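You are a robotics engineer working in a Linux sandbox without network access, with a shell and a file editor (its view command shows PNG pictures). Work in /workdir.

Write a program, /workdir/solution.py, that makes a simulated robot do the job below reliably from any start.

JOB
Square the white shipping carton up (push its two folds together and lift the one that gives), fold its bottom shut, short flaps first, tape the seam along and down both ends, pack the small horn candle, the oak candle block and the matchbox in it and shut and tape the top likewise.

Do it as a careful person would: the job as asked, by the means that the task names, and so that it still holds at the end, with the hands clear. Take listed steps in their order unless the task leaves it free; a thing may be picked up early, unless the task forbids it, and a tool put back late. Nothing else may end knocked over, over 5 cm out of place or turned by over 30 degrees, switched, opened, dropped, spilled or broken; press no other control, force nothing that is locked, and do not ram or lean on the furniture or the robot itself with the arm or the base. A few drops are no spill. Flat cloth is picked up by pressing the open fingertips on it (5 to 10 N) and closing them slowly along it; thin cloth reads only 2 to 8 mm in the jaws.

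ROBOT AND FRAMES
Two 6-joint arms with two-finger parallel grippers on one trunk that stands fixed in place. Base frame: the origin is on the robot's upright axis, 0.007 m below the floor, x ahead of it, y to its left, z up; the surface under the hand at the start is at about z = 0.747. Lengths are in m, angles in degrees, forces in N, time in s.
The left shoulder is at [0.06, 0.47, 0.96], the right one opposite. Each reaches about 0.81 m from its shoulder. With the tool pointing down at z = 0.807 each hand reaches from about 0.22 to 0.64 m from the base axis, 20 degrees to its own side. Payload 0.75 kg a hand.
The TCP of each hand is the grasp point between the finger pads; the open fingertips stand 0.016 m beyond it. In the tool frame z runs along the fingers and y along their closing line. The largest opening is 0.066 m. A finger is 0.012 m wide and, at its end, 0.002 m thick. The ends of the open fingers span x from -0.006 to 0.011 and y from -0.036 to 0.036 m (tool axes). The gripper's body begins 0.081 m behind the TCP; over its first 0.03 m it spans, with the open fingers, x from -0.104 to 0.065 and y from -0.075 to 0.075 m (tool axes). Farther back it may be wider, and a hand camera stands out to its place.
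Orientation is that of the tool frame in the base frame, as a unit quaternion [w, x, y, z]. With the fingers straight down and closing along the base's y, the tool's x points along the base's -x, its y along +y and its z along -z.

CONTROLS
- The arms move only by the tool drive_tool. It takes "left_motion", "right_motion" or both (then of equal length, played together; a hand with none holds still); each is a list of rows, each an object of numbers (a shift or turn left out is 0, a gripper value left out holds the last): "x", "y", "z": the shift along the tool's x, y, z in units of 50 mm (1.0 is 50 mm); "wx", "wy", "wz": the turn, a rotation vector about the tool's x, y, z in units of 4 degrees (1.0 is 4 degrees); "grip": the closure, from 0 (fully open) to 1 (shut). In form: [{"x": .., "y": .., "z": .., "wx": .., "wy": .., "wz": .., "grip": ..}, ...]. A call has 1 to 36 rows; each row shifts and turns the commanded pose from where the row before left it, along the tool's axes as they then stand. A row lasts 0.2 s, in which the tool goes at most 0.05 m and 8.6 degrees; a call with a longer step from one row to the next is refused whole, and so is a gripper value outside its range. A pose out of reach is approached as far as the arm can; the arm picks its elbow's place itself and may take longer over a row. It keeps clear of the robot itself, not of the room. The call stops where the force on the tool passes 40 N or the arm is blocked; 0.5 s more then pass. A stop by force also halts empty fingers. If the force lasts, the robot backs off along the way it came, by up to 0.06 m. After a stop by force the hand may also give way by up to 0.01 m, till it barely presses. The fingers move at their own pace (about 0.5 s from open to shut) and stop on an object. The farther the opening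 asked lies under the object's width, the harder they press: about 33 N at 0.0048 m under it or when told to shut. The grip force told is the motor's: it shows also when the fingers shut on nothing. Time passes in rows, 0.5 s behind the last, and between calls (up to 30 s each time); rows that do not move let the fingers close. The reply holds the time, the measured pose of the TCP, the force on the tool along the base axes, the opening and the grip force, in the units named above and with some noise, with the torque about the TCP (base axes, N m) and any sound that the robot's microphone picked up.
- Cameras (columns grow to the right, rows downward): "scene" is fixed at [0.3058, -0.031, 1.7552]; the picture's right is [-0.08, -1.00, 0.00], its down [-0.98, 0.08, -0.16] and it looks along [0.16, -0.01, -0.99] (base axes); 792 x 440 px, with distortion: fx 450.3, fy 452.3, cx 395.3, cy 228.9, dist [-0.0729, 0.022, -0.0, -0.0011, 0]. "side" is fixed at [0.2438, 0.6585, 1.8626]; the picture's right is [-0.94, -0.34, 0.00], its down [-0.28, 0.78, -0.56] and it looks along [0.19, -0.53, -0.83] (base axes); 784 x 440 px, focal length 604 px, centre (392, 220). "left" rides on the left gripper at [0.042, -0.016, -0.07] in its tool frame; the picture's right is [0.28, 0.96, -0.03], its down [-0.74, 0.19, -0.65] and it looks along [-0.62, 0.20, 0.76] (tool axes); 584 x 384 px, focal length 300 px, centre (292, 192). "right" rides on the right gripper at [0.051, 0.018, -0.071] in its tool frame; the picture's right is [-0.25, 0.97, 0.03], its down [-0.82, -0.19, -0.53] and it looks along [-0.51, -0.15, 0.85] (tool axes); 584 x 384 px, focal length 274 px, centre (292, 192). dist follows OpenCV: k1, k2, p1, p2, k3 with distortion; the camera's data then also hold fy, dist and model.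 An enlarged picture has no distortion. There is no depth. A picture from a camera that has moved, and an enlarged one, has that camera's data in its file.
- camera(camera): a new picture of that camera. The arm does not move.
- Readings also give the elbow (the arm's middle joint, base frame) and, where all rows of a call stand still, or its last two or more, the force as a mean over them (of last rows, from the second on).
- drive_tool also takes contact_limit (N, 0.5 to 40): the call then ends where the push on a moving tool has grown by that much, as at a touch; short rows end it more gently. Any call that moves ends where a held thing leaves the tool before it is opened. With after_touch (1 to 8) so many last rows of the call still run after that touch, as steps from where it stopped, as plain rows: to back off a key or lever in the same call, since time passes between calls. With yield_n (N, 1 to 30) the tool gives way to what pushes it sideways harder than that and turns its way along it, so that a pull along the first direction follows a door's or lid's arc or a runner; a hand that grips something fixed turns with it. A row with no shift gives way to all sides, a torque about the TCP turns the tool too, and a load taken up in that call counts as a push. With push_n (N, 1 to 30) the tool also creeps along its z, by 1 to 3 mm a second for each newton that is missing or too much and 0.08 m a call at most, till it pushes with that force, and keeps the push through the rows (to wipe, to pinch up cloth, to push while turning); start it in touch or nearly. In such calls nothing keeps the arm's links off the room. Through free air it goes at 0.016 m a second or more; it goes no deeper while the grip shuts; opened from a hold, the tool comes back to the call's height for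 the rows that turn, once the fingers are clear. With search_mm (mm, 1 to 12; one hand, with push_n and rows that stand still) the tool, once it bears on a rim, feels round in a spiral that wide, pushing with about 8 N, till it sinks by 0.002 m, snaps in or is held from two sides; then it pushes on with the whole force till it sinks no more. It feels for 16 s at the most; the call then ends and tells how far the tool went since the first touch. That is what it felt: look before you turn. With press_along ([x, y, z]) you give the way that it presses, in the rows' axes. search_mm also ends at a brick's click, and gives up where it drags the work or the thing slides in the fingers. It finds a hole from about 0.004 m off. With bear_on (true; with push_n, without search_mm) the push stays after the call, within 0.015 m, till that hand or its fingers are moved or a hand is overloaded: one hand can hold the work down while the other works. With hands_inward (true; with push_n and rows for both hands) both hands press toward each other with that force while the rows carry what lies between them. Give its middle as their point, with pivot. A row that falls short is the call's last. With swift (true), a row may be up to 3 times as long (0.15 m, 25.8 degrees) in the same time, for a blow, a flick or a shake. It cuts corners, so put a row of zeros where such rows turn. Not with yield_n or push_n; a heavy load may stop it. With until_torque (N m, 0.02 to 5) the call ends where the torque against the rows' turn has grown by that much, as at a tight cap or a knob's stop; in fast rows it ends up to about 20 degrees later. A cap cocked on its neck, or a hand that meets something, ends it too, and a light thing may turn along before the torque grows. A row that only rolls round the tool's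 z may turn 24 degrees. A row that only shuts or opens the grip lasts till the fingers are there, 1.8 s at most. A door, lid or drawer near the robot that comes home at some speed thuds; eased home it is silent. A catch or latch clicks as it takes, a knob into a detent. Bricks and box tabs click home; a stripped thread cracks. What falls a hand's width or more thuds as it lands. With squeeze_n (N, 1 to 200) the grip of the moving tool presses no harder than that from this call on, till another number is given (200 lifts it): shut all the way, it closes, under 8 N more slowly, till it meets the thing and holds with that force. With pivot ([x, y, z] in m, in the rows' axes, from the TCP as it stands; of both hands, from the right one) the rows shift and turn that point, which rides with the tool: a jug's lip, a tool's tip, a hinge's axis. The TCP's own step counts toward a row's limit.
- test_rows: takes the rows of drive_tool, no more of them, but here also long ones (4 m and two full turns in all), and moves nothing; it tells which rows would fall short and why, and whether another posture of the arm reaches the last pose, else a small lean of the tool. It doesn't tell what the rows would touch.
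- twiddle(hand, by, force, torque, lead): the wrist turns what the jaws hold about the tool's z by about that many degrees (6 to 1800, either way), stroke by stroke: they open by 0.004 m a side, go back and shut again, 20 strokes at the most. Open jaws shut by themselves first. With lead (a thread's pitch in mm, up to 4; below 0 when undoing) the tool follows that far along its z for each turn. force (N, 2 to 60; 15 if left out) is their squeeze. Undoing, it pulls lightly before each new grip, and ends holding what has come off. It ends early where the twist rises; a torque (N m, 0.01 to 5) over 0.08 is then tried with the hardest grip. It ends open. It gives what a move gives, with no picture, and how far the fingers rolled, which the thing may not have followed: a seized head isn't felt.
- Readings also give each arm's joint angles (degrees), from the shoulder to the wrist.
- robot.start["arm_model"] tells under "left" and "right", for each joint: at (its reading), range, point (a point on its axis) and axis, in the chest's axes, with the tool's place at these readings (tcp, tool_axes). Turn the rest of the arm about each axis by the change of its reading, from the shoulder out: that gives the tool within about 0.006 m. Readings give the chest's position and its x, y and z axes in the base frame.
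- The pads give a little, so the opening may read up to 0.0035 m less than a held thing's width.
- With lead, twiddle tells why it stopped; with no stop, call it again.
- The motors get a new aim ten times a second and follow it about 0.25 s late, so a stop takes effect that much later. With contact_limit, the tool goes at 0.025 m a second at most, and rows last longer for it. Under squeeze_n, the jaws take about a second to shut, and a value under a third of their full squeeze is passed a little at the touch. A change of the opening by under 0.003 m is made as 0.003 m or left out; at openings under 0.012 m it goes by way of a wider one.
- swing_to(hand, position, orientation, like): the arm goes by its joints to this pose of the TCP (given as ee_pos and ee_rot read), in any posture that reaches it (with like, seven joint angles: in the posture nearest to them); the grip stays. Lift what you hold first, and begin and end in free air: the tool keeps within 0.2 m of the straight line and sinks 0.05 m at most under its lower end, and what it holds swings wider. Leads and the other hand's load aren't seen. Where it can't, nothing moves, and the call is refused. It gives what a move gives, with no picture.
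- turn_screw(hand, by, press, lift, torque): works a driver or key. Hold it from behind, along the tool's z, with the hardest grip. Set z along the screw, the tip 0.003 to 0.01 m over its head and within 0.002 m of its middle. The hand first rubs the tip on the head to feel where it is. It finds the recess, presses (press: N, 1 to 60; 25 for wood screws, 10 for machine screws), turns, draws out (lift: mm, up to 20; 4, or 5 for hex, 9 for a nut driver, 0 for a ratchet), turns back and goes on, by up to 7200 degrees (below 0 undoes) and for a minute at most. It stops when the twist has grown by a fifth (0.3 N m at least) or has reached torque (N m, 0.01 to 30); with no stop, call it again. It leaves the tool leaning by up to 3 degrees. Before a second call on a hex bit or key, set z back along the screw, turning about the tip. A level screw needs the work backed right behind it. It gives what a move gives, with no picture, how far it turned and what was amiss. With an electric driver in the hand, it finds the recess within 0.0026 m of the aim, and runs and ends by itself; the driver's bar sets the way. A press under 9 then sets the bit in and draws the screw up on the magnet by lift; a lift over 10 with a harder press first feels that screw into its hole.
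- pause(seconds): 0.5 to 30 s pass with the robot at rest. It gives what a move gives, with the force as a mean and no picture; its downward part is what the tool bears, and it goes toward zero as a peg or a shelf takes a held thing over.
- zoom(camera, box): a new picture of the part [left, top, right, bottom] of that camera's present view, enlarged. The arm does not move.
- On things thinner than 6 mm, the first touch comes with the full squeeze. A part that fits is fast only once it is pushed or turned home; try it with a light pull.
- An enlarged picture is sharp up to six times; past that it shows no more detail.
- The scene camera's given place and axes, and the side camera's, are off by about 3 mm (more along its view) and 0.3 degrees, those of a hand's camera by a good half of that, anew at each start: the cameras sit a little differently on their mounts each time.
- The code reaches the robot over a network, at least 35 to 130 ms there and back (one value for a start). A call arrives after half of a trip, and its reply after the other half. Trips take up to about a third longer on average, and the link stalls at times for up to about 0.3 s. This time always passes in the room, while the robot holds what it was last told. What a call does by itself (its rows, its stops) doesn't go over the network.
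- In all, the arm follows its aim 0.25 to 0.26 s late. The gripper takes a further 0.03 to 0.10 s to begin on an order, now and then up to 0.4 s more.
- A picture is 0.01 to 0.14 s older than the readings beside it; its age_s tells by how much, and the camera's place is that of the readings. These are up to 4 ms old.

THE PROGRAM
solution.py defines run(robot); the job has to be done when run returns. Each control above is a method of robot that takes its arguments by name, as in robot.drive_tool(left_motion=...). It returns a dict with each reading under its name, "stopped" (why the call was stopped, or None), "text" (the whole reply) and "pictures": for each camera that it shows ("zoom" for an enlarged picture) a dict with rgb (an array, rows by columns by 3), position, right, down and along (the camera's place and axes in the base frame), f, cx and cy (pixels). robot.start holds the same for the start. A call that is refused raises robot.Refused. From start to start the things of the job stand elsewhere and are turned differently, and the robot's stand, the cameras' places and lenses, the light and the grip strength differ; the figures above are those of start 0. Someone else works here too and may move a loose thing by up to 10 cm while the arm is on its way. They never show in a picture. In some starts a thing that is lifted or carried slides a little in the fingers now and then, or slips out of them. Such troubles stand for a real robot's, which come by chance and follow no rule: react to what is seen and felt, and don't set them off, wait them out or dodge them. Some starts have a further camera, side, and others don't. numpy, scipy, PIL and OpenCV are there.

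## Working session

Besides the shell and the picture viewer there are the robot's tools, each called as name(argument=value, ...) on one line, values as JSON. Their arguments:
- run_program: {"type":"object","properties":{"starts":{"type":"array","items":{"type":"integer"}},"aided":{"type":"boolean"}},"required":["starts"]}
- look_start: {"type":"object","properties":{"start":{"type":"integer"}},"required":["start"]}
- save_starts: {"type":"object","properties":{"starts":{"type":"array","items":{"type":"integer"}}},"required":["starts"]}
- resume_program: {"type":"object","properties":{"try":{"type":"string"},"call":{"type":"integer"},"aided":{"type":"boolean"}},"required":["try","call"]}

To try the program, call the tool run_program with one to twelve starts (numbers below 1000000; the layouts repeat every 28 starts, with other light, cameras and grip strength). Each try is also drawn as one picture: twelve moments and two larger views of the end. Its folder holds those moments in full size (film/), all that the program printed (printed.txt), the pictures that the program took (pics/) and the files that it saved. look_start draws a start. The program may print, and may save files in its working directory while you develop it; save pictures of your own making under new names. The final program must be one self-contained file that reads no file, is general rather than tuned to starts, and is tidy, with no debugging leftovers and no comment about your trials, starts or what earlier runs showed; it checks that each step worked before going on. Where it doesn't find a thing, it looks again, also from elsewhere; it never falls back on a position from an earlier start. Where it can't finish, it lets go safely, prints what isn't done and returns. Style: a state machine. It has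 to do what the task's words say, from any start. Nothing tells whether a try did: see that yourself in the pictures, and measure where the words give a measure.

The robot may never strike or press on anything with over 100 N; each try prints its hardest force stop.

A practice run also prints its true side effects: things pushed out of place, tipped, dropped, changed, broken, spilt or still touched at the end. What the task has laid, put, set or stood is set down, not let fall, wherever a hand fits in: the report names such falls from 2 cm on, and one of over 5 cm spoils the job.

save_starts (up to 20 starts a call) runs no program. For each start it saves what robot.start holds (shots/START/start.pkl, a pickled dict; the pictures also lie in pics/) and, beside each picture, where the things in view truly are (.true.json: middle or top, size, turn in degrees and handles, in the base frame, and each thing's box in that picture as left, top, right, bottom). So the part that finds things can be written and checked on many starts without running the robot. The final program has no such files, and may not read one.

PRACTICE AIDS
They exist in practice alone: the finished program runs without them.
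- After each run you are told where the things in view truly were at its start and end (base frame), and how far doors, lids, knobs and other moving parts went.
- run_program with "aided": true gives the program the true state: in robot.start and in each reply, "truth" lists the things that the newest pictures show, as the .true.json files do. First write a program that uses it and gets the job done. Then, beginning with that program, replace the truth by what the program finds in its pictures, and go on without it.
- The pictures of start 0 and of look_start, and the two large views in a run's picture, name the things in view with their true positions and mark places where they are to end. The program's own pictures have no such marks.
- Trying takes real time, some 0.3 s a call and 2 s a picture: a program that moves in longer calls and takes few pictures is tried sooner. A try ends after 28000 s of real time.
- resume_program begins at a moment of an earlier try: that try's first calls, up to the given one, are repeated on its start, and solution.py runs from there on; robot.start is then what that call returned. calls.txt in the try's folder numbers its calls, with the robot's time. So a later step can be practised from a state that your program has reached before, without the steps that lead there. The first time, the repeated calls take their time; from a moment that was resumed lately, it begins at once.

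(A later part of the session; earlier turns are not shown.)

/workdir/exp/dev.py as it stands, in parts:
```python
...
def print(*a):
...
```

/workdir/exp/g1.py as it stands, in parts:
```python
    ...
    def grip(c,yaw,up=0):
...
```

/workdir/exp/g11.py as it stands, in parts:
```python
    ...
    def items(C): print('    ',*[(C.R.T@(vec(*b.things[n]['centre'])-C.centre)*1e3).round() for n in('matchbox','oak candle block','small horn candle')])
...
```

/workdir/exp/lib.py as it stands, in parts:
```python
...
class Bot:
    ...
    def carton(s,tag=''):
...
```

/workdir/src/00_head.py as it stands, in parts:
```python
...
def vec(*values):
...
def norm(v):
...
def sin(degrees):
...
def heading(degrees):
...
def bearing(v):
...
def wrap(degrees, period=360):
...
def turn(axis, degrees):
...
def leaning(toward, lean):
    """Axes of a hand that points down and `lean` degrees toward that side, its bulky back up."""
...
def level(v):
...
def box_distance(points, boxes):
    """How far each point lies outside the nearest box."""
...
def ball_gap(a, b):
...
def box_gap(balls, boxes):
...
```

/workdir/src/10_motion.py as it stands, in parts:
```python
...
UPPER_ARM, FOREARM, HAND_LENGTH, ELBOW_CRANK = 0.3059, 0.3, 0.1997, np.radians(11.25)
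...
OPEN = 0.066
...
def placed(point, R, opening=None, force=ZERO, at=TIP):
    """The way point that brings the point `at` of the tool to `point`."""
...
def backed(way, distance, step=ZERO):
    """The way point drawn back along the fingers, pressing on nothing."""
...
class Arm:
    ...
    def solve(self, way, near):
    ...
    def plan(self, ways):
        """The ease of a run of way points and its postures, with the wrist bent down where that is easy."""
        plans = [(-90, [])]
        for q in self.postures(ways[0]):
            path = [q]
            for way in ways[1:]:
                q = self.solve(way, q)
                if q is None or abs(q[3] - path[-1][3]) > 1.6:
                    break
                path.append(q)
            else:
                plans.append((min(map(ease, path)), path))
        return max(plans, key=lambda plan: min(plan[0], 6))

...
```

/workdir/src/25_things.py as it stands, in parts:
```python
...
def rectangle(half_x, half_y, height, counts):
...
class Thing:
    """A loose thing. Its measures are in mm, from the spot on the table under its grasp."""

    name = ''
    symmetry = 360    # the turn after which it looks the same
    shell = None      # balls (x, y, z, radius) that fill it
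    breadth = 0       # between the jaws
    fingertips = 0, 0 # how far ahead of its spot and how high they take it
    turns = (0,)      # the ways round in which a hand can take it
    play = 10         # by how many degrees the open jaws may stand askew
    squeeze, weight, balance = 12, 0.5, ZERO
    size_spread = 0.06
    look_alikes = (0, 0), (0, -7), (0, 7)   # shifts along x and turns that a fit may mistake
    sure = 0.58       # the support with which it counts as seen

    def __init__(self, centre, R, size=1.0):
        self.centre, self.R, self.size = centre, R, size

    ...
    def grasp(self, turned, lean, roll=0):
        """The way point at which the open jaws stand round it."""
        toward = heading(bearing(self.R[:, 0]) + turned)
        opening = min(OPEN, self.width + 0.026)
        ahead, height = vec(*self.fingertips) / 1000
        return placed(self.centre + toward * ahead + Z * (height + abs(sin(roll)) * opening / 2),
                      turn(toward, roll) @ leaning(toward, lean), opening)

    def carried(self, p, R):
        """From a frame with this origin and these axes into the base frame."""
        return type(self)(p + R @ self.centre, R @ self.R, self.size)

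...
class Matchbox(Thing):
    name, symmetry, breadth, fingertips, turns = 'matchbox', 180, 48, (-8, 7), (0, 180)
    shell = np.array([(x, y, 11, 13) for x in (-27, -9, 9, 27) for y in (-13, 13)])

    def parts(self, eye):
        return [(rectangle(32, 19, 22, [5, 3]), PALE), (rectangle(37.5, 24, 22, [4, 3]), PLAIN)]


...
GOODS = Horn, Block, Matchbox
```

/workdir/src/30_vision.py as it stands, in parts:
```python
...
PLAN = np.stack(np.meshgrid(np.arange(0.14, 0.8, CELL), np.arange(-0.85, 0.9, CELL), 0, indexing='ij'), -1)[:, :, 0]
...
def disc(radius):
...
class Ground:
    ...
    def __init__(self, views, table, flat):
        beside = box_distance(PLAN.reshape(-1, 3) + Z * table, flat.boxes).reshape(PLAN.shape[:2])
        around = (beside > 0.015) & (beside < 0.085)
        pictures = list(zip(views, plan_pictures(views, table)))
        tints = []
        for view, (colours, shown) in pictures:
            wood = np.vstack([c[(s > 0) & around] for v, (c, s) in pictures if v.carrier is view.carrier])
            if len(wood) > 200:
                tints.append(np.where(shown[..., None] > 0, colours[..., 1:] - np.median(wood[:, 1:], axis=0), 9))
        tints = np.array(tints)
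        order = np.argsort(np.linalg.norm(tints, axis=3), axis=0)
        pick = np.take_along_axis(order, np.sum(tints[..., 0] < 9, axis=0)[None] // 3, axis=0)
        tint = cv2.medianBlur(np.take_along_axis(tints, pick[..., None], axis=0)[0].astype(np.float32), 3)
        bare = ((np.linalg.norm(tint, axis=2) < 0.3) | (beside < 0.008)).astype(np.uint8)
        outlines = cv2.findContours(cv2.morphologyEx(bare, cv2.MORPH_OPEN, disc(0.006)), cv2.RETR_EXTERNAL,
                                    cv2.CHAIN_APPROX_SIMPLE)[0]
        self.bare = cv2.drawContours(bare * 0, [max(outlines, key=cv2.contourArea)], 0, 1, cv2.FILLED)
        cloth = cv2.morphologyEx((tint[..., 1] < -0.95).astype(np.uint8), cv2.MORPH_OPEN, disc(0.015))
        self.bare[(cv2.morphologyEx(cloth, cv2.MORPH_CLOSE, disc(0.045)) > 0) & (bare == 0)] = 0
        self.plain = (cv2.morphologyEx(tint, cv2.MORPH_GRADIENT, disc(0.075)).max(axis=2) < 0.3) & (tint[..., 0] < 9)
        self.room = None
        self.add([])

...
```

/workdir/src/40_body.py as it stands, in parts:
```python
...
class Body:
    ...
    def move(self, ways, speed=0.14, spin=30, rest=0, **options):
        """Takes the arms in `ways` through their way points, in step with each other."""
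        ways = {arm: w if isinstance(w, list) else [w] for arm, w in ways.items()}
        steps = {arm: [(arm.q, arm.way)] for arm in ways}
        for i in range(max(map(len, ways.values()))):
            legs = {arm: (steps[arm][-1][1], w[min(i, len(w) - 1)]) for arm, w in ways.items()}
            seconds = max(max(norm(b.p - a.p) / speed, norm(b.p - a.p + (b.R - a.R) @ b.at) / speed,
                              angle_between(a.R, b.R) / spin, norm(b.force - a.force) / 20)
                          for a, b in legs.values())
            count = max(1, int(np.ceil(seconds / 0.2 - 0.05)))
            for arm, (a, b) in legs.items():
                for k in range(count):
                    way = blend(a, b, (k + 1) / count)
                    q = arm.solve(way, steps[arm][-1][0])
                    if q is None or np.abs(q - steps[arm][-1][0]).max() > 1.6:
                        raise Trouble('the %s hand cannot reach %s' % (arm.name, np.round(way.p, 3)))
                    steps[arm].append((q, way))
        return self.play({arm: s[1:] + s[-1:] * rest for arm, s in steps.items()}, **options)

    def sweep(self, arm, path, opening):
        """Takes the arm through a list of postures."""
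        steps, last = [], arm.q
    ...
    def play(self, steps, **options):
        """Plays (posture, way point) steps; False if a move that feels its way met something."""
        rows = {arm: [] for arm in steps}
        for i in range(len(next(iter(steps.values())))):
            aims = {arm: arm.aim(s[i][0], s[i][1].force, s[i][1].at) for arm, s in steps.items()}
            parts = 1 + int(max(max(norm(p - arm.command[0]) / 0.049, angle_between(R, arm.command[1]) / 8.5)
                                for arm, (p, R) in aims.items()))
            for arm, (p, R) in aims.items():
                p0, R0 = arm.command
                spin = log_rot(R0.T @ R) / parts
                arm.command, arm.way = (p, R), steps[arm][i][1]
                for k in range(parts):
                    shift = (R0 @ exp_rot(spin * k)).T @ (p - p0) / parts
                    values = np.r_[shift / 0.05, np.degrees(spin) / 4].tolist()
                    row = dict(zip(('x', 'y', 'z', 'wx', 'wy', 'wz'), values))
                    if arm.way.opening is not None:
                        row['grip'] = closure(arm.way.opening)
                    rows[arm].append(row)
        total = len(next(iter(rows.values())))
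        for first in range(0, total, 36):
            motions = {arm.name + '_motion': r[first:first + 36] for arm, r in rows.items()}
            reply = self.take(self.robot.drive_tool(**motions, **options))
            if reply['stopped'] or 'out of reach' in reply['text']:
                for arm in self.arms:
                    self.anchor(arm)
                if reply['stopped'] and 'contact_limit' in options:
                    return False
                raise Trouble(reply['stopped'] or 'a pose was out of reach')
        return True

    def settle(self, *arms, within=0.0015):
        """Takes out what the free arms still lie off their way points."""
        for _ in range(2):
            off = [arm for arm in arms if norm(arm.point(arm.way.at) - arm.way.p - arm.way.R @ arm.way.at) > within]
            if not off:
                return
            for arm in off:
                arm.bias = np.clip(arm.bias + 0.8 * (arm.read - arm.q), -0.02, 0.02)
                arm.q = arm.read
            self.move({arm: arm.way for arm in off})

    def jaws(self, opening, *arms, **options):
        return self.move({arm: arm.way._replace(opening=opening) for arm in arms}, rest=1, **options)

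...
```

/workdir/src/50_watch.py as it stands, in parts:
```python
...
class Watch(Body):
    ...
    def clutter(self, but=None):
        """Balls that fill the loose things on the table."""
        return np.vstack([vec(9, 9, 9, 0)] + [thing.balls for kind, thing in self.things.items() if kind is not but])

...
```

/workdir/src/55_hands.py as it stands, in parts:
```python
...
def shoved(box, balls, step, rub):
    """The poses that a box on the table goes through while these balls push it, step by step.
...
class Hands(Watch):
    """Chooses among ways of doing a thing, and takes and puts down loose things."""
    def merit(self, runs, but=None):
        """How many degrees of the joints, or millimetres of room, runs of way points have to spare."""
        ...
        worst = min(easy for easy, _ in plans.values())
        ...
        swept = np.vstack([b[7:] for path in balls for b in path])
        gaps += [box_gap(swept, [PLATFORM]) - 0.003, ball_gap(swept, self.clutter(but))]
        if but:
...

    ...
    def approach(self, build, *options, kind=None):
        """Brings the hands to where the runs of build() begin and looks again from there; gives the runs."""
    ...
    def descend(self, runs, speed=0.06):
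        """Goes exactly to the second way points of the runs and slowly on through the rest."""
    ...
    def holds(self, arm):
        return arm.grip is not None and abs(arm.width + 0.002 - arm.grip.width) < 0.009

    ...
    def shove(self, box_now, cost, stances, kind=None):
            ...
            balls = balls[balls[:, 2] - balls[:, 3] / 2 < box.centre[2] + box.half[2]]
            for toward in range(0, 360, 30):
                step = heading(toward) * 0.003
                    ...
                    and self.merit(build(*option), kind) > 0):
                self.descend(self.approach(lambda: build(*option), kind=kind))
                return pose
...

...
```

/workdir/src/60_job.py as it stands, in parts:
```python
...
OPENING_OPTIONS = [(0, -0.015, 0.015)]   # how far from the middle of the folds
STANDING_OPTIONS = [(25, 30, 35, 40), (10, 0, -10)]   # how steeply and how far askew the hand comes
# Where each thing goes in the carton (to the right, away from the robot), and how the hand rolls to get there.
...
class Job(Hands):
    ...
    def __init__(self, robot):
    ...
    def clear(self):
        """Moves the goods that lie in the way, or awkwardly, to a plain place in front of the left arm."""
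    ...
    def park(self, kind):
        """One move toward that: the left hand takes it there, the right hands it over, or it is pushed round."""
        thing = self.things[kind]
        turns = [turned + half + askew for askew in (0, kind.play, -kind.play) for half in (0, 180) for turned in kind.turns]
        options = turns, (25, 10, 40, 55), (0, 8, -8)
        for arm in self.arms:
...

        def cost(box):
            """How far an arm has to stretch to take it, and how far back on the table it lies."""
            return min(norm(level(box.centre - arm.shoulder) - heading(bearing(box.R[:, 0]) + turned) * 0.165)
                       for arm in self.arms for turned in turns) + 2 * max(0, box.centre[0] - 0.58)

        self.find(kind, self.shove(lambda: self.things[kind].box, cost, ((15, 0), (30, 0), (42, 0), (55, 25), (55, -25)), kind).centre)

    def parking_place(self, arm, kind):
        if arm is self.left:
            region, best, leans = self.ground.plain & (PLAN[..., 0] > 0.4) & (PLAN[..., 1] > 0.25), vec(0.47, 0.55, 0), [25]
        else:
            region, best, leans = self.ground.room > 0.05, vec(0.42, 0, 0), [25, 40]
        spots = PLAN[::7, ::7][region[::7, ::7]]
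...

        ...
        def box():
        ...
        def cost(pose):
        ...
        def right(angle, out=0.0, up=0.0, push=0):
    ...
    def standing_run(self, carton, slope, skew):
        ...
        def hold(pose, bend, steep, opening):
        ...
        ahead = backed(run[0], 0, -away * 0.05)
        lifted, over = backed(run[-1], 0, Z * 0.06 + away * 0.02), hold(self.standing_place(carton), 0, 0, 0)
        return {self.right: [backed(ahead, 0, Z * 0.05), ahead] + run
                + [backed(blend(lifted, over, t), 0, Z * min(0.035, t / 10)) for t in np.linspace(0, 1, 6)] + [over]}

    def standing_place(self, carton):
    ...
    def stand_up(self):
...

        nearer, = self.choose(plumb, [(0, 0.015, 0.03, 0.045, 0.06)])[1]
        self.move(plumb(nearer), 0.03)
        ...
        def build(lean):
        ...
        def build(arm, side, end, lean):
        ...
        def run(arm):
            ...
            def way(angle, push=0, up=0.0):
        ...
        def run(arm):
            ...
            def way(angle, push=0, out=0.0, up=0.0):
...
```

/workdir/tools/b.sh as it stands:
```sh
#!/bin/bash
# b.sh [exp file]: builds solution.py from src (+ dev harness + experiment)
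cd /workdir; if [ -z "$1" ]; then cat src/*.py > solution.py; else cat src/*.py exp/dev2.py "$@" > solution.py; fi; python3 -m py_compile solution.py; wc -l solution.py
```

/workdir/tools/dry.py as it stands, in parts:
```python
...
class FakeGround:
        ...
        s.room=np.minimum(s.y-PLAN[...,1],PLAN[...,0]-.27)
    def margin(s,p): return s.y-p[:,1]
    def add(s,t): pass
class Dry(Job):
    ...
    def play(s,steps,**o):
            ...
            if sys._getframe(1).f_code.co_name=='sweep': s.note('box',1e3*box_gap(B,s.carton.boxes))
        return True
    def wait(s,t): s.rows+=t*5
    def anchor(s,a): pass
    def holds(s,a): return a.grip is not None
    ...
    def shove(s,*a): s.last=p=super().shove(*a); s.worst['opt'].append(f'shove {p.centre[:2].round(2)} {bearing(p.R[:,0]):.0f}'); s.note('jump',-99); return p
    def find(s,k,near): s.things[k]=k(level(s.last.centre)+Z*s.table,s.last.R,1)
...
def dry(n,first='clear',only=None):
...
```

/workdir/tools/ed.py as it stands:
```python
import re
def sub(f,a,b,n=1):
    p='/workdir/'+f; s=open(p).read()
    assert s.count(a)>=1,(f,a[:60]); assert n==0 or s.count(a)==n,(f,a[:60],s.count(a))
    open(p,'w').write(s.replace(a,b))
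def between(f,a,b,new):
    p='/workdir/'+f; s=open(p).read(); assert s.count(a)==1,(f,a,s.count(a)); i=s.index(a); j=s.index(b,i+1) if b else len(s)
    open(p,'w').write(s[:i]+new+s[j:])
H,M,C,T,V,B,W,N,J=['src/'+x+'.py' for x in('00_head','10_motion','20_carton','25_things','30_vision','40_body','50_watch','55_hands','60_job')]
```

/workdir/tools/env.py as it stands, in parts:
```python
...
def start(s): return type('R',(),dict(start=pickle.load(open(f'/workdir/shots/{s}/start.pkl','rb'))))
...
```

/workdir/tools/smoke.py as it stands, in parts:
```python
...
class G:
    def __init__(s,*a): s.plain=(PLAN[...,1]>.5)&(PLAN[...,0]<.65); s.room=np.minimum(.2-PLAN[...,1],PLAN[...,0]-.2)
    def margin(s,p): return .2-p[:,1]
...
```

View /workdir/v/a.jpg

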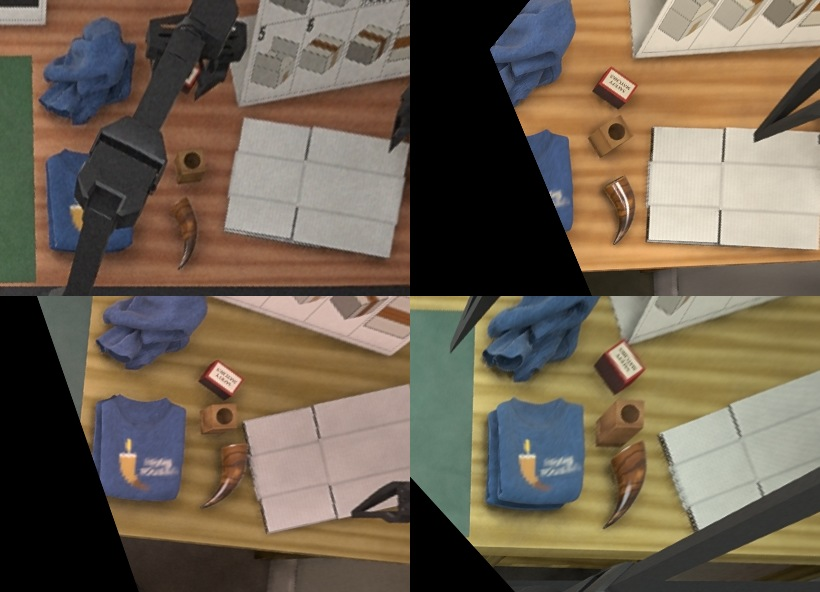

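```bash
cd /workdir && cat > /tmp/e1.py <<'E'
exec(open('/workdir/tools/ed.py').read())
between(J,'''        def cost(box):
            """How far''','    def parking_place','''        def cost(box):
            """How far an arm has to stretch to take it."""
            spans = [level(box.centre - arm.shoulder) for arm in self.arms]
            return min(norm(span) + norm(span - box.R[:, 0] * 0.15 * end) for span in spans for end in (1, -1))

        for other in GOODS[:GOODS.index(kind)]:
            if norm(self.things[other].centre - thing.centre) < 0.2:
                return self.park(other)
        stances = list(itertools.product((15, 30, 42), (0, 25, -25)))
        self.find(kind, self.shove(lambda: self.things[kind].box, cost, stances, kind).centre)

''')
between(N,'''            for toward in range(0, 360, 30):''','''                self.descend(self.approach(lambda: build''','''            for step in (heading(toward) * 0.003 for toward in range(0, 360, 15 if kind else 30)):
                if step @ start < 0:
                    poses = enumerate(shoved(box, balls, box.R @ step, 1.2 if kind else 0.58))
                    pushes += [(cost(pose) + 0.0003 * k, pose, (arm, stance, start, step * k))
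                               for k, pose in itertools.islice(poses, 9, 25 + int(box.half[0] * 290), 3)]
        for price, pose, option in sorted(pushes, key=lambda push: push[0]):
            if price > cost(box):
                break
            rim = pose.centre + rectangle(*pose.half[:2], 0, [1, 1]).reshape(-1, 3) @ pose.R.T
            if (self.ground.margin(rim).min() > -0.02 and box_gap(self.clutter(kind), [pose]) > 0
                    and not (kind and box_distance(rim, self.carton.boxes).min() < 0.015)
                    and self.merit(build(*option), kind) > -4):
''')
E
python3 /tmp/e1.py; cat > /tmp/d2.py <<'E'
__name__='x'; exec(open('/workdir/tools/dry.py').read())
d0=Hands.descend
def d(s,runs,*a):
    f=sys._getframe(1)
    if f.f_code.co_name=='shove': a_,st,start,stroke=f.f_locals['option']; s.worst['opt'].append(f'{a_.name[0]}{st}{(start[:2]*1e3).round()}{(stroke[:2]*1e3).round()}')
    d0(s,runs,*a)
Hands.descend=d
for n in (8,10,13,18,19,22,23,27):
    j=Dry(n); t=time.time()
    try:
        while j.clear()==j.clear: pass
    except Trouble as e: print(e)
    print(n,round(time.time()-t),[o for o in j.worst['opt'] if isinstance(o,str)],j.worst['opt'][-1])
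E
python3 /tmp/d2.py
```

```text
there is no way to push it to a better place
8 2 ['l(42, 25)[-71.   0.][61. 16.]', 'shove [0.71 0.24] 41'] shove [0.71 0.24] 41
10 2 ['l(42, -25)[ 55. -60.][-26.  96.]', 'shove [0.51 0.12] 90'] (5, 0, 10, -8)
13 2 ['r(42, 0)[ 54. -59.][-19.  19.]', 'shove [ 0.61 -0.13] 143'] (10, 0, 10, 8)
18 2 ['l(42, 0)[ 71. -21.][-87. -23.]', 'shove [0.61 0.11] 35'] (1, -10, 40, -8)
there is no way to push it to a better place
19 2 ['l(30, 0)[-71.  21.][90.  0.]', 'shove [0.7  0.16] 31'] shove [0.7  0.16] 31
22 2 ['l(42, -25)[ 74. -44.][-96.  26.]', 'shove [0.61 0.22] 77'] (6, 180, 25, 8)
there is no way to push it to a better place
23 1 [] (11, 0, 25, 0)
27 2 ['r(42, 0)[-73.   0.][ 87. -23.]', 'shove [ 0.57 -0.01] 131'] (4, 180, 40, 0)
```

```bash
cd /workdir && cat > /tmp/d3.py <<'E'
__name__='x'; exec(open('/workdir/tools/dry.py').read())
for n in (23,8):
    j=Dry(n)
    try:
        while j.clear()==j.clear: pass
    except Trouble as e:
        tb=e.__traceback__
        while tb.tb_next: tb=tb.tb_next
        L=tb.tb_frame.f_locals; P=sorted(L['pushes'],key=lambda p:p[0]); print(len(P),L['cost'](L['box']),L['box'].half,L['box'].centre[2]-j.table)
        print(sorted({(tuple((o[2][:2]*1e3).round().astype(int).tolist())) for _,_,o in P}))
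        for pr,pose,o in P[:40:8]: print(round(pr,3),pose.centre[:2].round(2),round(bearing(pose.R[:,0])),o[1],(o[2]*1e3).round(),(o[3]*1e3).round(),round(j.merit(L['build'](*o),Matchbox)))
E
python3 /tmp/d3.py
```

```text
8757 1.3419166082209806 [0.0404 0.0255 0.0117] 0.011962499999999987
[(-75, -22), (-75, 0), (-75, 22), (-75, 45), (-56, 60), (-54, -15), (-54, 0), (-54, 15), (-54, 29), (-40, 40), (-28, 60), (-20, 40), (0, 40), (0, 60), (20, 40), (28, 60), (40, 40), (56, 60), (75, 45)]
1.339 [0.66 0.12] 34 (42, 0) [75. 45.  0.] [-50. -86.   0.] -90
1.343 [0.69 0.16] 33 (30, 25) [-75.   0.   0.] [23. 13.  0.] 0
1.344 [0.69 0.16] 30 (42, 0) [-75.   0.   0.] [39. 22.  0.] 4
1.345 [0.7  0.16] 28 (30, 0) [-75.  22.   0.] [45.  0.  0.] 4
1.345 [0.68 0.15] 35 (42, 25) [40. 40.  0.] [-23.  13.   0.] 2
8550 1.3239086191853024 [0.038 0.024 0.011] 0.01100000000000001
[(-73, -44), (-73, -22), (-73, 0), (-73, 22), (-73, 44), (-54, 59), (-52, -14), (-52, 0), (-52, 14), (-52, 28), (-39, 38), (-27, 59), (-19, 38), (0, 38), (0, 59), (19, 38), (27, 59), (39, 38), (54, 59), (73, 44)]
1.322 [0.7  0.23] 40 (42, 0) [73. 44.  0.] [-21. -78.   0.] -90
1.325 [0.72 0.24] 36 (42, -25) [-52.  14.   0.] [23. 13.  0.] 7
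1.326 [0.72 0.24] 38 (42, -25) [-73.  22.   0.] [36.  0.  0.] 7
1.327 [0.71 0.24] 41 (42, 25) [-73.  22.   0.] [ 19. -19.   0.] 5
1.327 [0.71 0.24] 41 (42, 25) [39. 38.  0.] [-26.   7.   0.] 2
```

```bash
cd /workdir && cat > /tmp/e1.py <<'E'
exec(open('/workdir/tools/ed.py').read())
between(T,'''        toward = heading(bearing(self.R[:, 0]) + turned)''','    def carried','''        askew = min((wrap(turned - square, 180) for square in self.turns), key=abs)
        toward, along = (heading(bearing(self.R[:, 0]) + turned - off) for off in (0, askew))
        opening = min(OPEN, self.width + 0.026)
        ahead, height = (vec(*self.fingertips) - [0.8 * max(0, abs(askew) - 8), 0]) / 1000
        return placed(self.centre + along * ahead + Z * (height + abs(sin(roll)) * (opening / 2 - 0.01)),
                      turn(toward, roll) @ leaning(toward, lean), opening)

''')
sub(T,'''    play = 10         # by how many degrees the open jaws may stand askew''','''    play = (10,)      # by how many degrees the open jaws may stand askew''')
sub(T,''''matchbox', 180, 48, (-8, 7), (0, 180)
''',''''matchbox', 180, 48, (-8, 7), (0, 180)
    play = 10, 23
''')
sub(J,'''        turns = [turned + half + askew for askew in (0, kind.play, -kind.play) for half in (0, 180) for turned in kind.turns]
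''','''        askews = sorted({0, *kind.play, *-vec(*kind.play)}, key=abs)
        turns = [turned + half + askew for askew in askews for half in (0, 180) for turned in kind.turns]
''')
sub(J,'min(norm(span) + norm(span - box.R[:, 0] * 0.15 * end) for span in spans for end in (1, -1))','''min(0.3 * norm(span) + norm(span - heading(bearing(box.R[:, 0]) + turned) * 0.19)
                       for span in spans for turned in turns)''')
E
python3 /tmp/e1.py; grep -n "play" src/25_things.py
```

```text
37:    play = (10,)      # by how many degrees the open jaws may stand askew
99:    play = 20
112:    play = 0
122:    play = 10, 23
```

```bash
cd /workdir && sed -i '99s/.*/    play = (20,)/;112s/.*/    play = ()/' src/25_things.py && sed -n 95,120p src/25_things.py && cat > /tmp/e1.py <<'E'
exec(open('/workdir/tools/ed.py').read())
sub(T,'[0.8 * max(0, abs(askew) - 8), 0]','[self.shy * max(0, abs(askew) - 8), 0]')
sub(T,'''may stand askew
''','''may stand askew
    shy = 0           # by how many mm for each such degree they then stay back
''')
sub(T,'    play = 10, 23\n','    play, shy = (10, 23), 0.85\n')
sub(N,'abs(arm.width + 0.002 - arm.grip.width) < 0.009','abs(arm.width - arm.grip.width) < 0.011')
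E
python3 /tmp/e1.py; python3 /tmp/d2.py
```

```text
class Horn(Thing):
    name, breadth, fingertips, turns = 'horn candle', 35, (0, 7), (-8,)
    play = (20,)
    look_alikes = (0, 0), (0.014, 8), (-0.014, -8), (0.028, 16)
    shell = np.array([(42, -0.5, 22, 20), (20, -0.5, 20.5, 18.7), (0, 0.5, 18.5, 17.2), (-23.5, 5.5, 16.2, 14.8),
                      (-44, 16, 13.2, 12), (-59.3, 28.8, 10.2, 9.2), (-71.5, 44, 6.8, 6), (-80, 61, 3.5, 2.5)])

    def parts(self, eye):
        x, y, z, radius = self.shell[0]
        mouth = ring(ZERO, radius, 8) @ np.array([Y, Z, X]) + (x, y, z)
        return [(flanks(self.shell, eye, 9), DARK), (mouth[:4], PLAIN)]


class Block(Thing):
    name, symmetry, breadth, fingertips, turns = 'candle block', 90, 54, (10, 12), (0, 90, 180, 270)
    play = ()
    look_alikes = (0, 0), (0, 22), (0, 45), (0, -22)
    shell = np.array([(x, y, 22, 15) for x in (-14, 14) for y in (-14, 14)])

    def parts(self, eye):
        return [(ring(Z * 36, 18.3, 12), DARK), (rectangle(27, 27, 36, [4, 4]), PLAIN)]


class Matchbox(Thing):
8 4 ['l(30, 0)[-71.  21.][99.  0.]', 'shove [0.73 0.25] 32'] (3, np.float64(337.0), 55, -8)
10 1 [] (3, 203, 25, 8)
13 1 [] (10, 0, 10, 8)
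18 5 ['l(42, 0)[ 71. -21.][-87. -23.]', 'shove [0.61 0.11] 35'] (6, np.float64(-23.0), 40, -8)
there is no way to push it to a better place
19 6 ['l(30, 0)[-71.  21.][99.  0.]', 'shove [0.71 0.16] 28'] shove [0.71 0.16] 28
22 0 [] (1, 203, 25, 8)
23 0 [] (0, np.float64(-23.0), 55, -8)
27 4 ['r(42, 0)[-73.   0.][99.  0.]', 'shove [0.58 0.  ] 113'] (4, 180, 40, 8)
```

```bash
cd /workdir && cat > /tmp/e1.py <<'E'
exec(open('/workdir/tools/ed.py').read())
between(J,'''        def cost(box):
            """How far''','        for other in GOODS','''        grasps = [thing.grasp(*option) for option in itertools.product(*options)]
        wrists = np.array([backed(way, HAND_LENGTH).p - thing.box.centre for way in grasps]) @ thing.R

        def cost(box):
            """How far an arm has to stretch to take it."""
            return 3 * cdist(box.centre + wrists @ box.R.T, [arm.shoulder for arm in self.arms]).min()

''')
sub(J,'(25, 10, 40, 55), (0, 8, -8)','(25, 10, 40, 54), (0, 8, -8, 14, -14)')
sub(J,'(15, 30, 42), (0, 25, -25)','(25, 40, 54), (0, 25, -25)')
E
python3 /tmp/e1.py; python3 /tmp/d2.py
```

```text
8 2 ['l(40, 25)[-71.  21.][99.  0.]', 'shove [0.73 0.25] 30'] (4, np.float64(-23.0), 54, -14)
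10 1 [] (5, 190, 10, 14)
13 1 [] (10, 0, 10, 8)
18 2 ['l(40, 25)[-71.  21.][99.  0.]', 'shove [0.7 0.2] 27'] (4, np.float64(-23.0), 40, -8)
19 2 ['l(40, 25)[-71.  21.][99.  0.]', 'shove [0.71 0.16] 26'] (1, np.float64(-23.0), 54, -14)
22 0 [] (5, np.float64(-23.0), 25, -14)
23 1 [] (3, np.float64(-23.0), 40, -14)
27 2 ['r(40, 25)[-73.  22.][ 96. -26.]', 'shove [ 0.58 -0.  ] 121'] (4, 180, 40, 8)
```

```bash
cd /workdir && cat > /tmp/e1.py <<'E'
exec(open('/workdir/tools/ed.py').read())
sub(V,'''        self.bare[(cv2.morphologyEx(cloth, cv2.MORPH_CLOSE, disc(0.045)) > 0) & (bare == 0)] = 0
''','''        cloth = cv2.morphologyEx(cloth, cv2.MORPH_CLOSE, disc(0.045)) * (1 - bare)
        self.bare[cloth > 0] = 0
        heaps = PLAN[::6, ::6][cv2.erode(cloth, disc(0.015))[::6, ::6] > 0] + Z * (table + 0.022)
        self.heaps = np.c_[heaps, np.full(len(heaps), 0.022)]
''')
sub(N,'''ball_gap(swept, self.clutter(but))]''','''ball_gap(swept, np.vstack([self.clutter(but), self.ground.heaps]))]''')
sub('tools/dry.py',"    def margin(s,p)","        g=PLAN[::6,::6].reshape(-1,3); g=g[(abs(g-t['centre'])[:,:2]<[.1,.08]).all(1)] if t else g[:0]; s.heaps=np.c_[g+Z*(O[2]+.022),np.full(len(g),.022)]\n    def margin(s,p)")
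sub('tools/smoke.py',"def __init__(s,*a): s.plain","def __init__(s,*a): s.heaps=np.zeros((0,4)); s.plain")
sub(J,'[(0, 0.015, 0.03, 0.045, 0.06)]','[np.arange(0, 0.08, 0.015)]')
E
python3 /tmp/e1.py; python3 tools/dry.py 3 4 5 11 27 2>&1 | cut -c1-400;  sed -n 189,193p src/60_job.py
```

```text
3 150 s stand_up FAIL the right hand cannot reach [ 0.394 -0.154  0.965] [(4, 30, 10)] L198
4 784 s align {jump: -99} [(12,), shove [ 0.37 -0.11] -96] | align {jump: -99} [(11,), shove [ 0.46 -0.12] -88]
5 122 s align {jump: -99} [(12,), shove [ 0.43 -0.13] -87] | align {jump: -99} [(20,), shove [ 0.47 -0.13] -89] | align {jump: -99} [(28,), shove [ 0.46 -0.12] -90] | align FAIL there is no way to push it to a better place None L116
11 790 s align {jump: -99} [(12,), shove [ 0.46 -0.13] -80]
27 799 s clear {jump: -99} [(-2,), shove [ 0.58 -0.  ] 121] | align {jump: -99} [(18,), shove [ 0.49 -0.12] -86]

    def standing_place(self, carton):
        return self.spot(Carton(ZERO, frame(Z, x=-Y), carton.corner, carton.folds).resting(self.table), UPRIGHT)

    def stand_up(self):
```

```bash
cd /workdir && cat > /tmp/e1.py <<'E'
exec(open('/workdir/tools/ed.py').read())
sub(N,'''ball_gap(swept, np.vstack([self.clutter(but), self.ground.heaps]))]''','''ball_gap(swept, self.clutter(but))]''')
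sub(W,'''        return np.vstack([vec(9, 9, 9, 0)] + [thing.balls for kind, thing in self.things.items() if kind is not but])''','''        return np.vstack([vec(9, 9, 9, 0), self.ground.heaps]
                         + [thing.balls for kind, thing in self.things.items() if kind is not but])''')
sub(J,'''        lifted, over = backed(run[-1], 0, Z * 0.06 + away * 0.02), hold(self.standing_place(carton), 0, 0, 0)
''','''        goal = self.standing_place(carton)
        lifted, over = backed(run[-1], 0, Z * 0.06 + away * 0.02), hold(goal, 0, 0, 0)
''')
sub(J,''' for t in np.linspace(0, 1, 6)] + [over]}''',''' for t in np.linspace(0, 1, 6)]
                + [backed(hold(goal, 10, 10, 0), 0, -Y * 0.04)]}''')
E
python3 /tmp/e1.py; python3 tools/dry.py `seq 0 13` > /tmp/a.txt 2>&1 & python3 tools/dry.py `seq 14 27` 2>&1 | sed 's/{jump: -99}//g' | cut -c1-300; wait; sed 's/{jump: -99}//g' /tmp/a.txt | cut -c1-300
```

```text
14 769 s align  [(10,), shove [ 0.44 -0.15] -87]
15 813 s align  [(17,), shove [ 0.39 -0.13] -95] | align  [(13,), shove [ 0.46 -0.14] -89]
16 732 s align  [(8,), shove [ 0.42 -0.1 ] -88] | align  [(21,), shove [ 0.46 -0.1 ] -88]
17 784 s align  [(17,), shove [ 0.49 -0.09] -34] | align  [(21,), shove [ 0.51 -0.1 ] -43] | align  [(2,), shove [ 0.54 -0.08] -64] | align  [(10,), shove [ 0.53 -0.06] -69] | stand_up {jump: -31} [(5, 25, 10)]
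18 771 s clear  [(5,), shove [0.7 0.2] 27] | stand_up {plat: 3} [(0, 30, 0)]
19 780 s clear  [(1,), shove [0.7  0.16] 31]
20 762 s align  [(18,), shove [ 0.46 -0.14] -89]
21 751 s stand_up {jump: -30} [(6, 25, 10)]
22 733 s 
23 763 s 
24 780 s align  [(21,), shove [ 0.41 -0.12] -93] | align  [(17,), shove [ 0.47 -0.12] -89]
25 727 s 
26 768 s align  [(-2,), shove [ 0.41 -0.12] -91] | align  [(19,), shove [ 0.46 -0.12] -90]
27 799 s clear  [(-2,), shove [ 0.58 -0.  ] 121] | align  [(18,), shove [ 0.49 -0.12] -86]
0 748 s 
1 770 s align  [(11,), shove [ 0.36 -0.12] -97] | align  [(10,), shove [ 0.47 -0.12] -86]
2 724 s 
3 150 s stand_up FAIL the right hand cannot reach [ 0.394 -0.154  0.965] [(4, 30, 10)] L200
4 784 s align  [(12,), shove [ 0.37 -0.13] -98] | align  [(17,), shove [ 0.46 -0.13] -87]
5 794 s align  [(12,), shove [ 0.43 -0.14] -89] | align  [(20,), shove [ 0.46 -0.14] -89]
6 775 s align  [(3,), shove [ 0.43 -0.16] -81] | align  [(20,), shove [ 0.46 -0.15] -89]
7 759 s align {plat: 0, jump: -99} [(-3,), shove [ 0.47 -0.14] -87]
8 758 s clear  [(2,), shove [0.73 0.25] 30]
9 740 s 
10 762 s align  [(1,), shove [ 0.52 -0.11] -83]
11 790 s align  [(12,), shove [ 0.46 -0.13] -80]
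12 802 s align  [(7,), shove [ 0.35 -0.11] -101] | align  [(2,), shove [ 0.46 -0.11] -90]
13 790 s stand_up {jump: -28} [(7, 25, 10)]
```

```bash
cd /workdir && sed -n 200p src/60_job.py; cat > /tmp/d3.py <<'E'
__name__='x'; exec(open('/workdir/tools/dry.py').read())
j=Dry(3); st=j.clear
try:
    while 1: st=st()
except Trouble as e:
    tb=e.__traceback__.tb_next; L=tb.tb_frame.f_locals; r=L['runs'][j.right]; print(np.degrees(j.right.plan(r)[1]).round()); print(np.degrees(j.right.q).round())
    print(np.degrees([s[0] for s in tb.tb_next.tb_frame.f_locals['steps'][j.right]]).round()[::2])
E
python3 /tmp/d3.py
```

```text
        self.move(part(runs, 6, -1), 0.08)
[[  60.    6.  155.   32.  -45.  -96.]
 [  59.   22.  154.   26.  -58.  -86.]
 [  52.   23.  146.   20.  -51.  -89.]
 [  51.   18.  145.   21.  -45.  -91.]
 [  50.   14.  144.   22.  -39.  -94.]
 [  49.   10.  141.   23.  -34.  -97.]
 [  47.    1.  135.   35.  -20. -111.]
 [  48.   -0.  123.  -53.   14.  -18.]
 [  48.    3.  109.  -16.   32.  -49.]
 [  48.   10.   94.   -5.   49.  -54.]
 [  47.   19.   78.    1.   66.  -53.]
 [  46.   30.   59.    7.   84.  -50.]
 [  39.   31.   63.   14.   87.  -56.]]
[ 49.  10. 141.  23. -34. -97.]
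[[  49.   10.  141.   23.  -34.  -97.]
 [  48.    5.  139.   28.  -27. -103.]
 [  47.    1.  135.   35.  -20. -111.]
 [  48.   -0.  127.   92.  -11. -165.]]
```

```bash
cd /workdir && cat > /tmp/e1.py <<'E'
exec(open('/workdir/tools/ed.py').read())
sub(M,'''                if q is None or abs(q[3] - path[-1][3]) > 1.6:
                    break
                path.append(q)
            else:
                plans.append((min(map(ease, path)), path))''','''                if q is None:
                    break
                path.append(q)
            else:
                whirl = np.degrees(np.abs(np.diff(path, axis=0)[:, 3]).max(initial=0))
                plans.append((min(*map(ease, path), 45 - whirl), path))''')
sub(J,'(10, 0, -10)]','(0, 12, -12, -24)]')
E
python3 /tmp/e1.py; cat > tools/dryall.sh <<'E'
cd /workdir; python3 tools/dry.py `seq 0 13` > /tmp/a.txt 2>&1 & python3 tools/dry.py `seq 14 27` > /tmp/b.txt 2>&1; wait
cat /tmp/a.txt /tmp/b.txt | sed -E 's/(align|clear) \{jump: -99\} \[[^]]*\] -?[0-9]+\]( \|)?//g' | grep -vE '^[0-9]+ [0-9]+ s *$' | cut -c1-300
E
bash tools/dryall.sh; echo "carton gun" > exp/aid.txt; tools/b.sh exp/j1.py; python3 tools/smoke.py 3
```

```text
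4 782 s   tape {jump: -24} [(-4, 0, 38), (26,)] | tape {jump: -24} [(-4, 0, 38), (18,)]
7 760 s align {plat: 0, jump: -99} [(-3,), shove [ 0.47 -0.14] -87]
18 771 s  stand_up {plat: 3} [(0, 30, 0)]
25 330 s tape FAIL the right hand cannot reach [ 0.529 -0.437  0.786] [(-6, -5, 38), (26,)] L489
2168 solution.py
50 lines
526 t786 tape
545 t813  gun None
579 t878  see [400 -90 798] y162 th88 [90 90 90 90 90 90 90 90] 0.90/300 
579 t878 finish
581 t883 END
```

```bash
cd /workdir && cat > /tmp/e1.py <<'E'
exec(open('/workdir/tools/ed.py').read())
sub(M,'45 - whirl','65 - whirl')
sub(B,'''if q is None or np.abs(q - steps[arm][-1][0]).max() > 1.6:''','''if q is None or abs(q[4]) > 0.3 and np.abs(q - steps[arm][-1][0]).max() > 1.6:''')
sub(B,'''        return self.play({arm: s[1:] + s[-1:] * rest for arm, s in steps.items()}, **options)
''','''        self.play({arm: s[1:] + s[-1:] * rest for arm, s in steps.items()}, **options)
        for arm in ways:
            arm.q = arm.solve(arm.way, arm.read)
''')
sub(B,'''        return self.move({arm: arm.way._replace(opening=opening)''','''        self.move({arm: arm.way._replace(opening=opening)''')
sub(B,'''                if reply['stopped'] and 'contact_limit' in options:
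                    return False
''','')
sub(B,'''        return True

    def settle''','''
    def settle''')
sub(B,'"""Plays (posture, way point) steps; False if a move that feels its way met something."""','"""Plays (posture, way point) steps."""')
E
python3 /tmp/e1.py; python3 tools/dry.py 3 4 25 | cut -c1-300; tools/b.sh exp/j1.py; python3 tools/smoke.py 3
```

```text
3 777 s 
4 784 s align {jump: -99} [(12,), shove [ 0.37 -0.13] -98] | align {jump: -99} [(17,), shove [ 0.46 -0.13] -87]
25 727 s 
2167 solution.py
50 lines
527 t795 tape
546 t823  gun None
580 t889  see [400 -90 798] y162 th88 [90 90 90 90 90 90 90 90] 0.90/300 
580 t889 finish
582 t894 END
```

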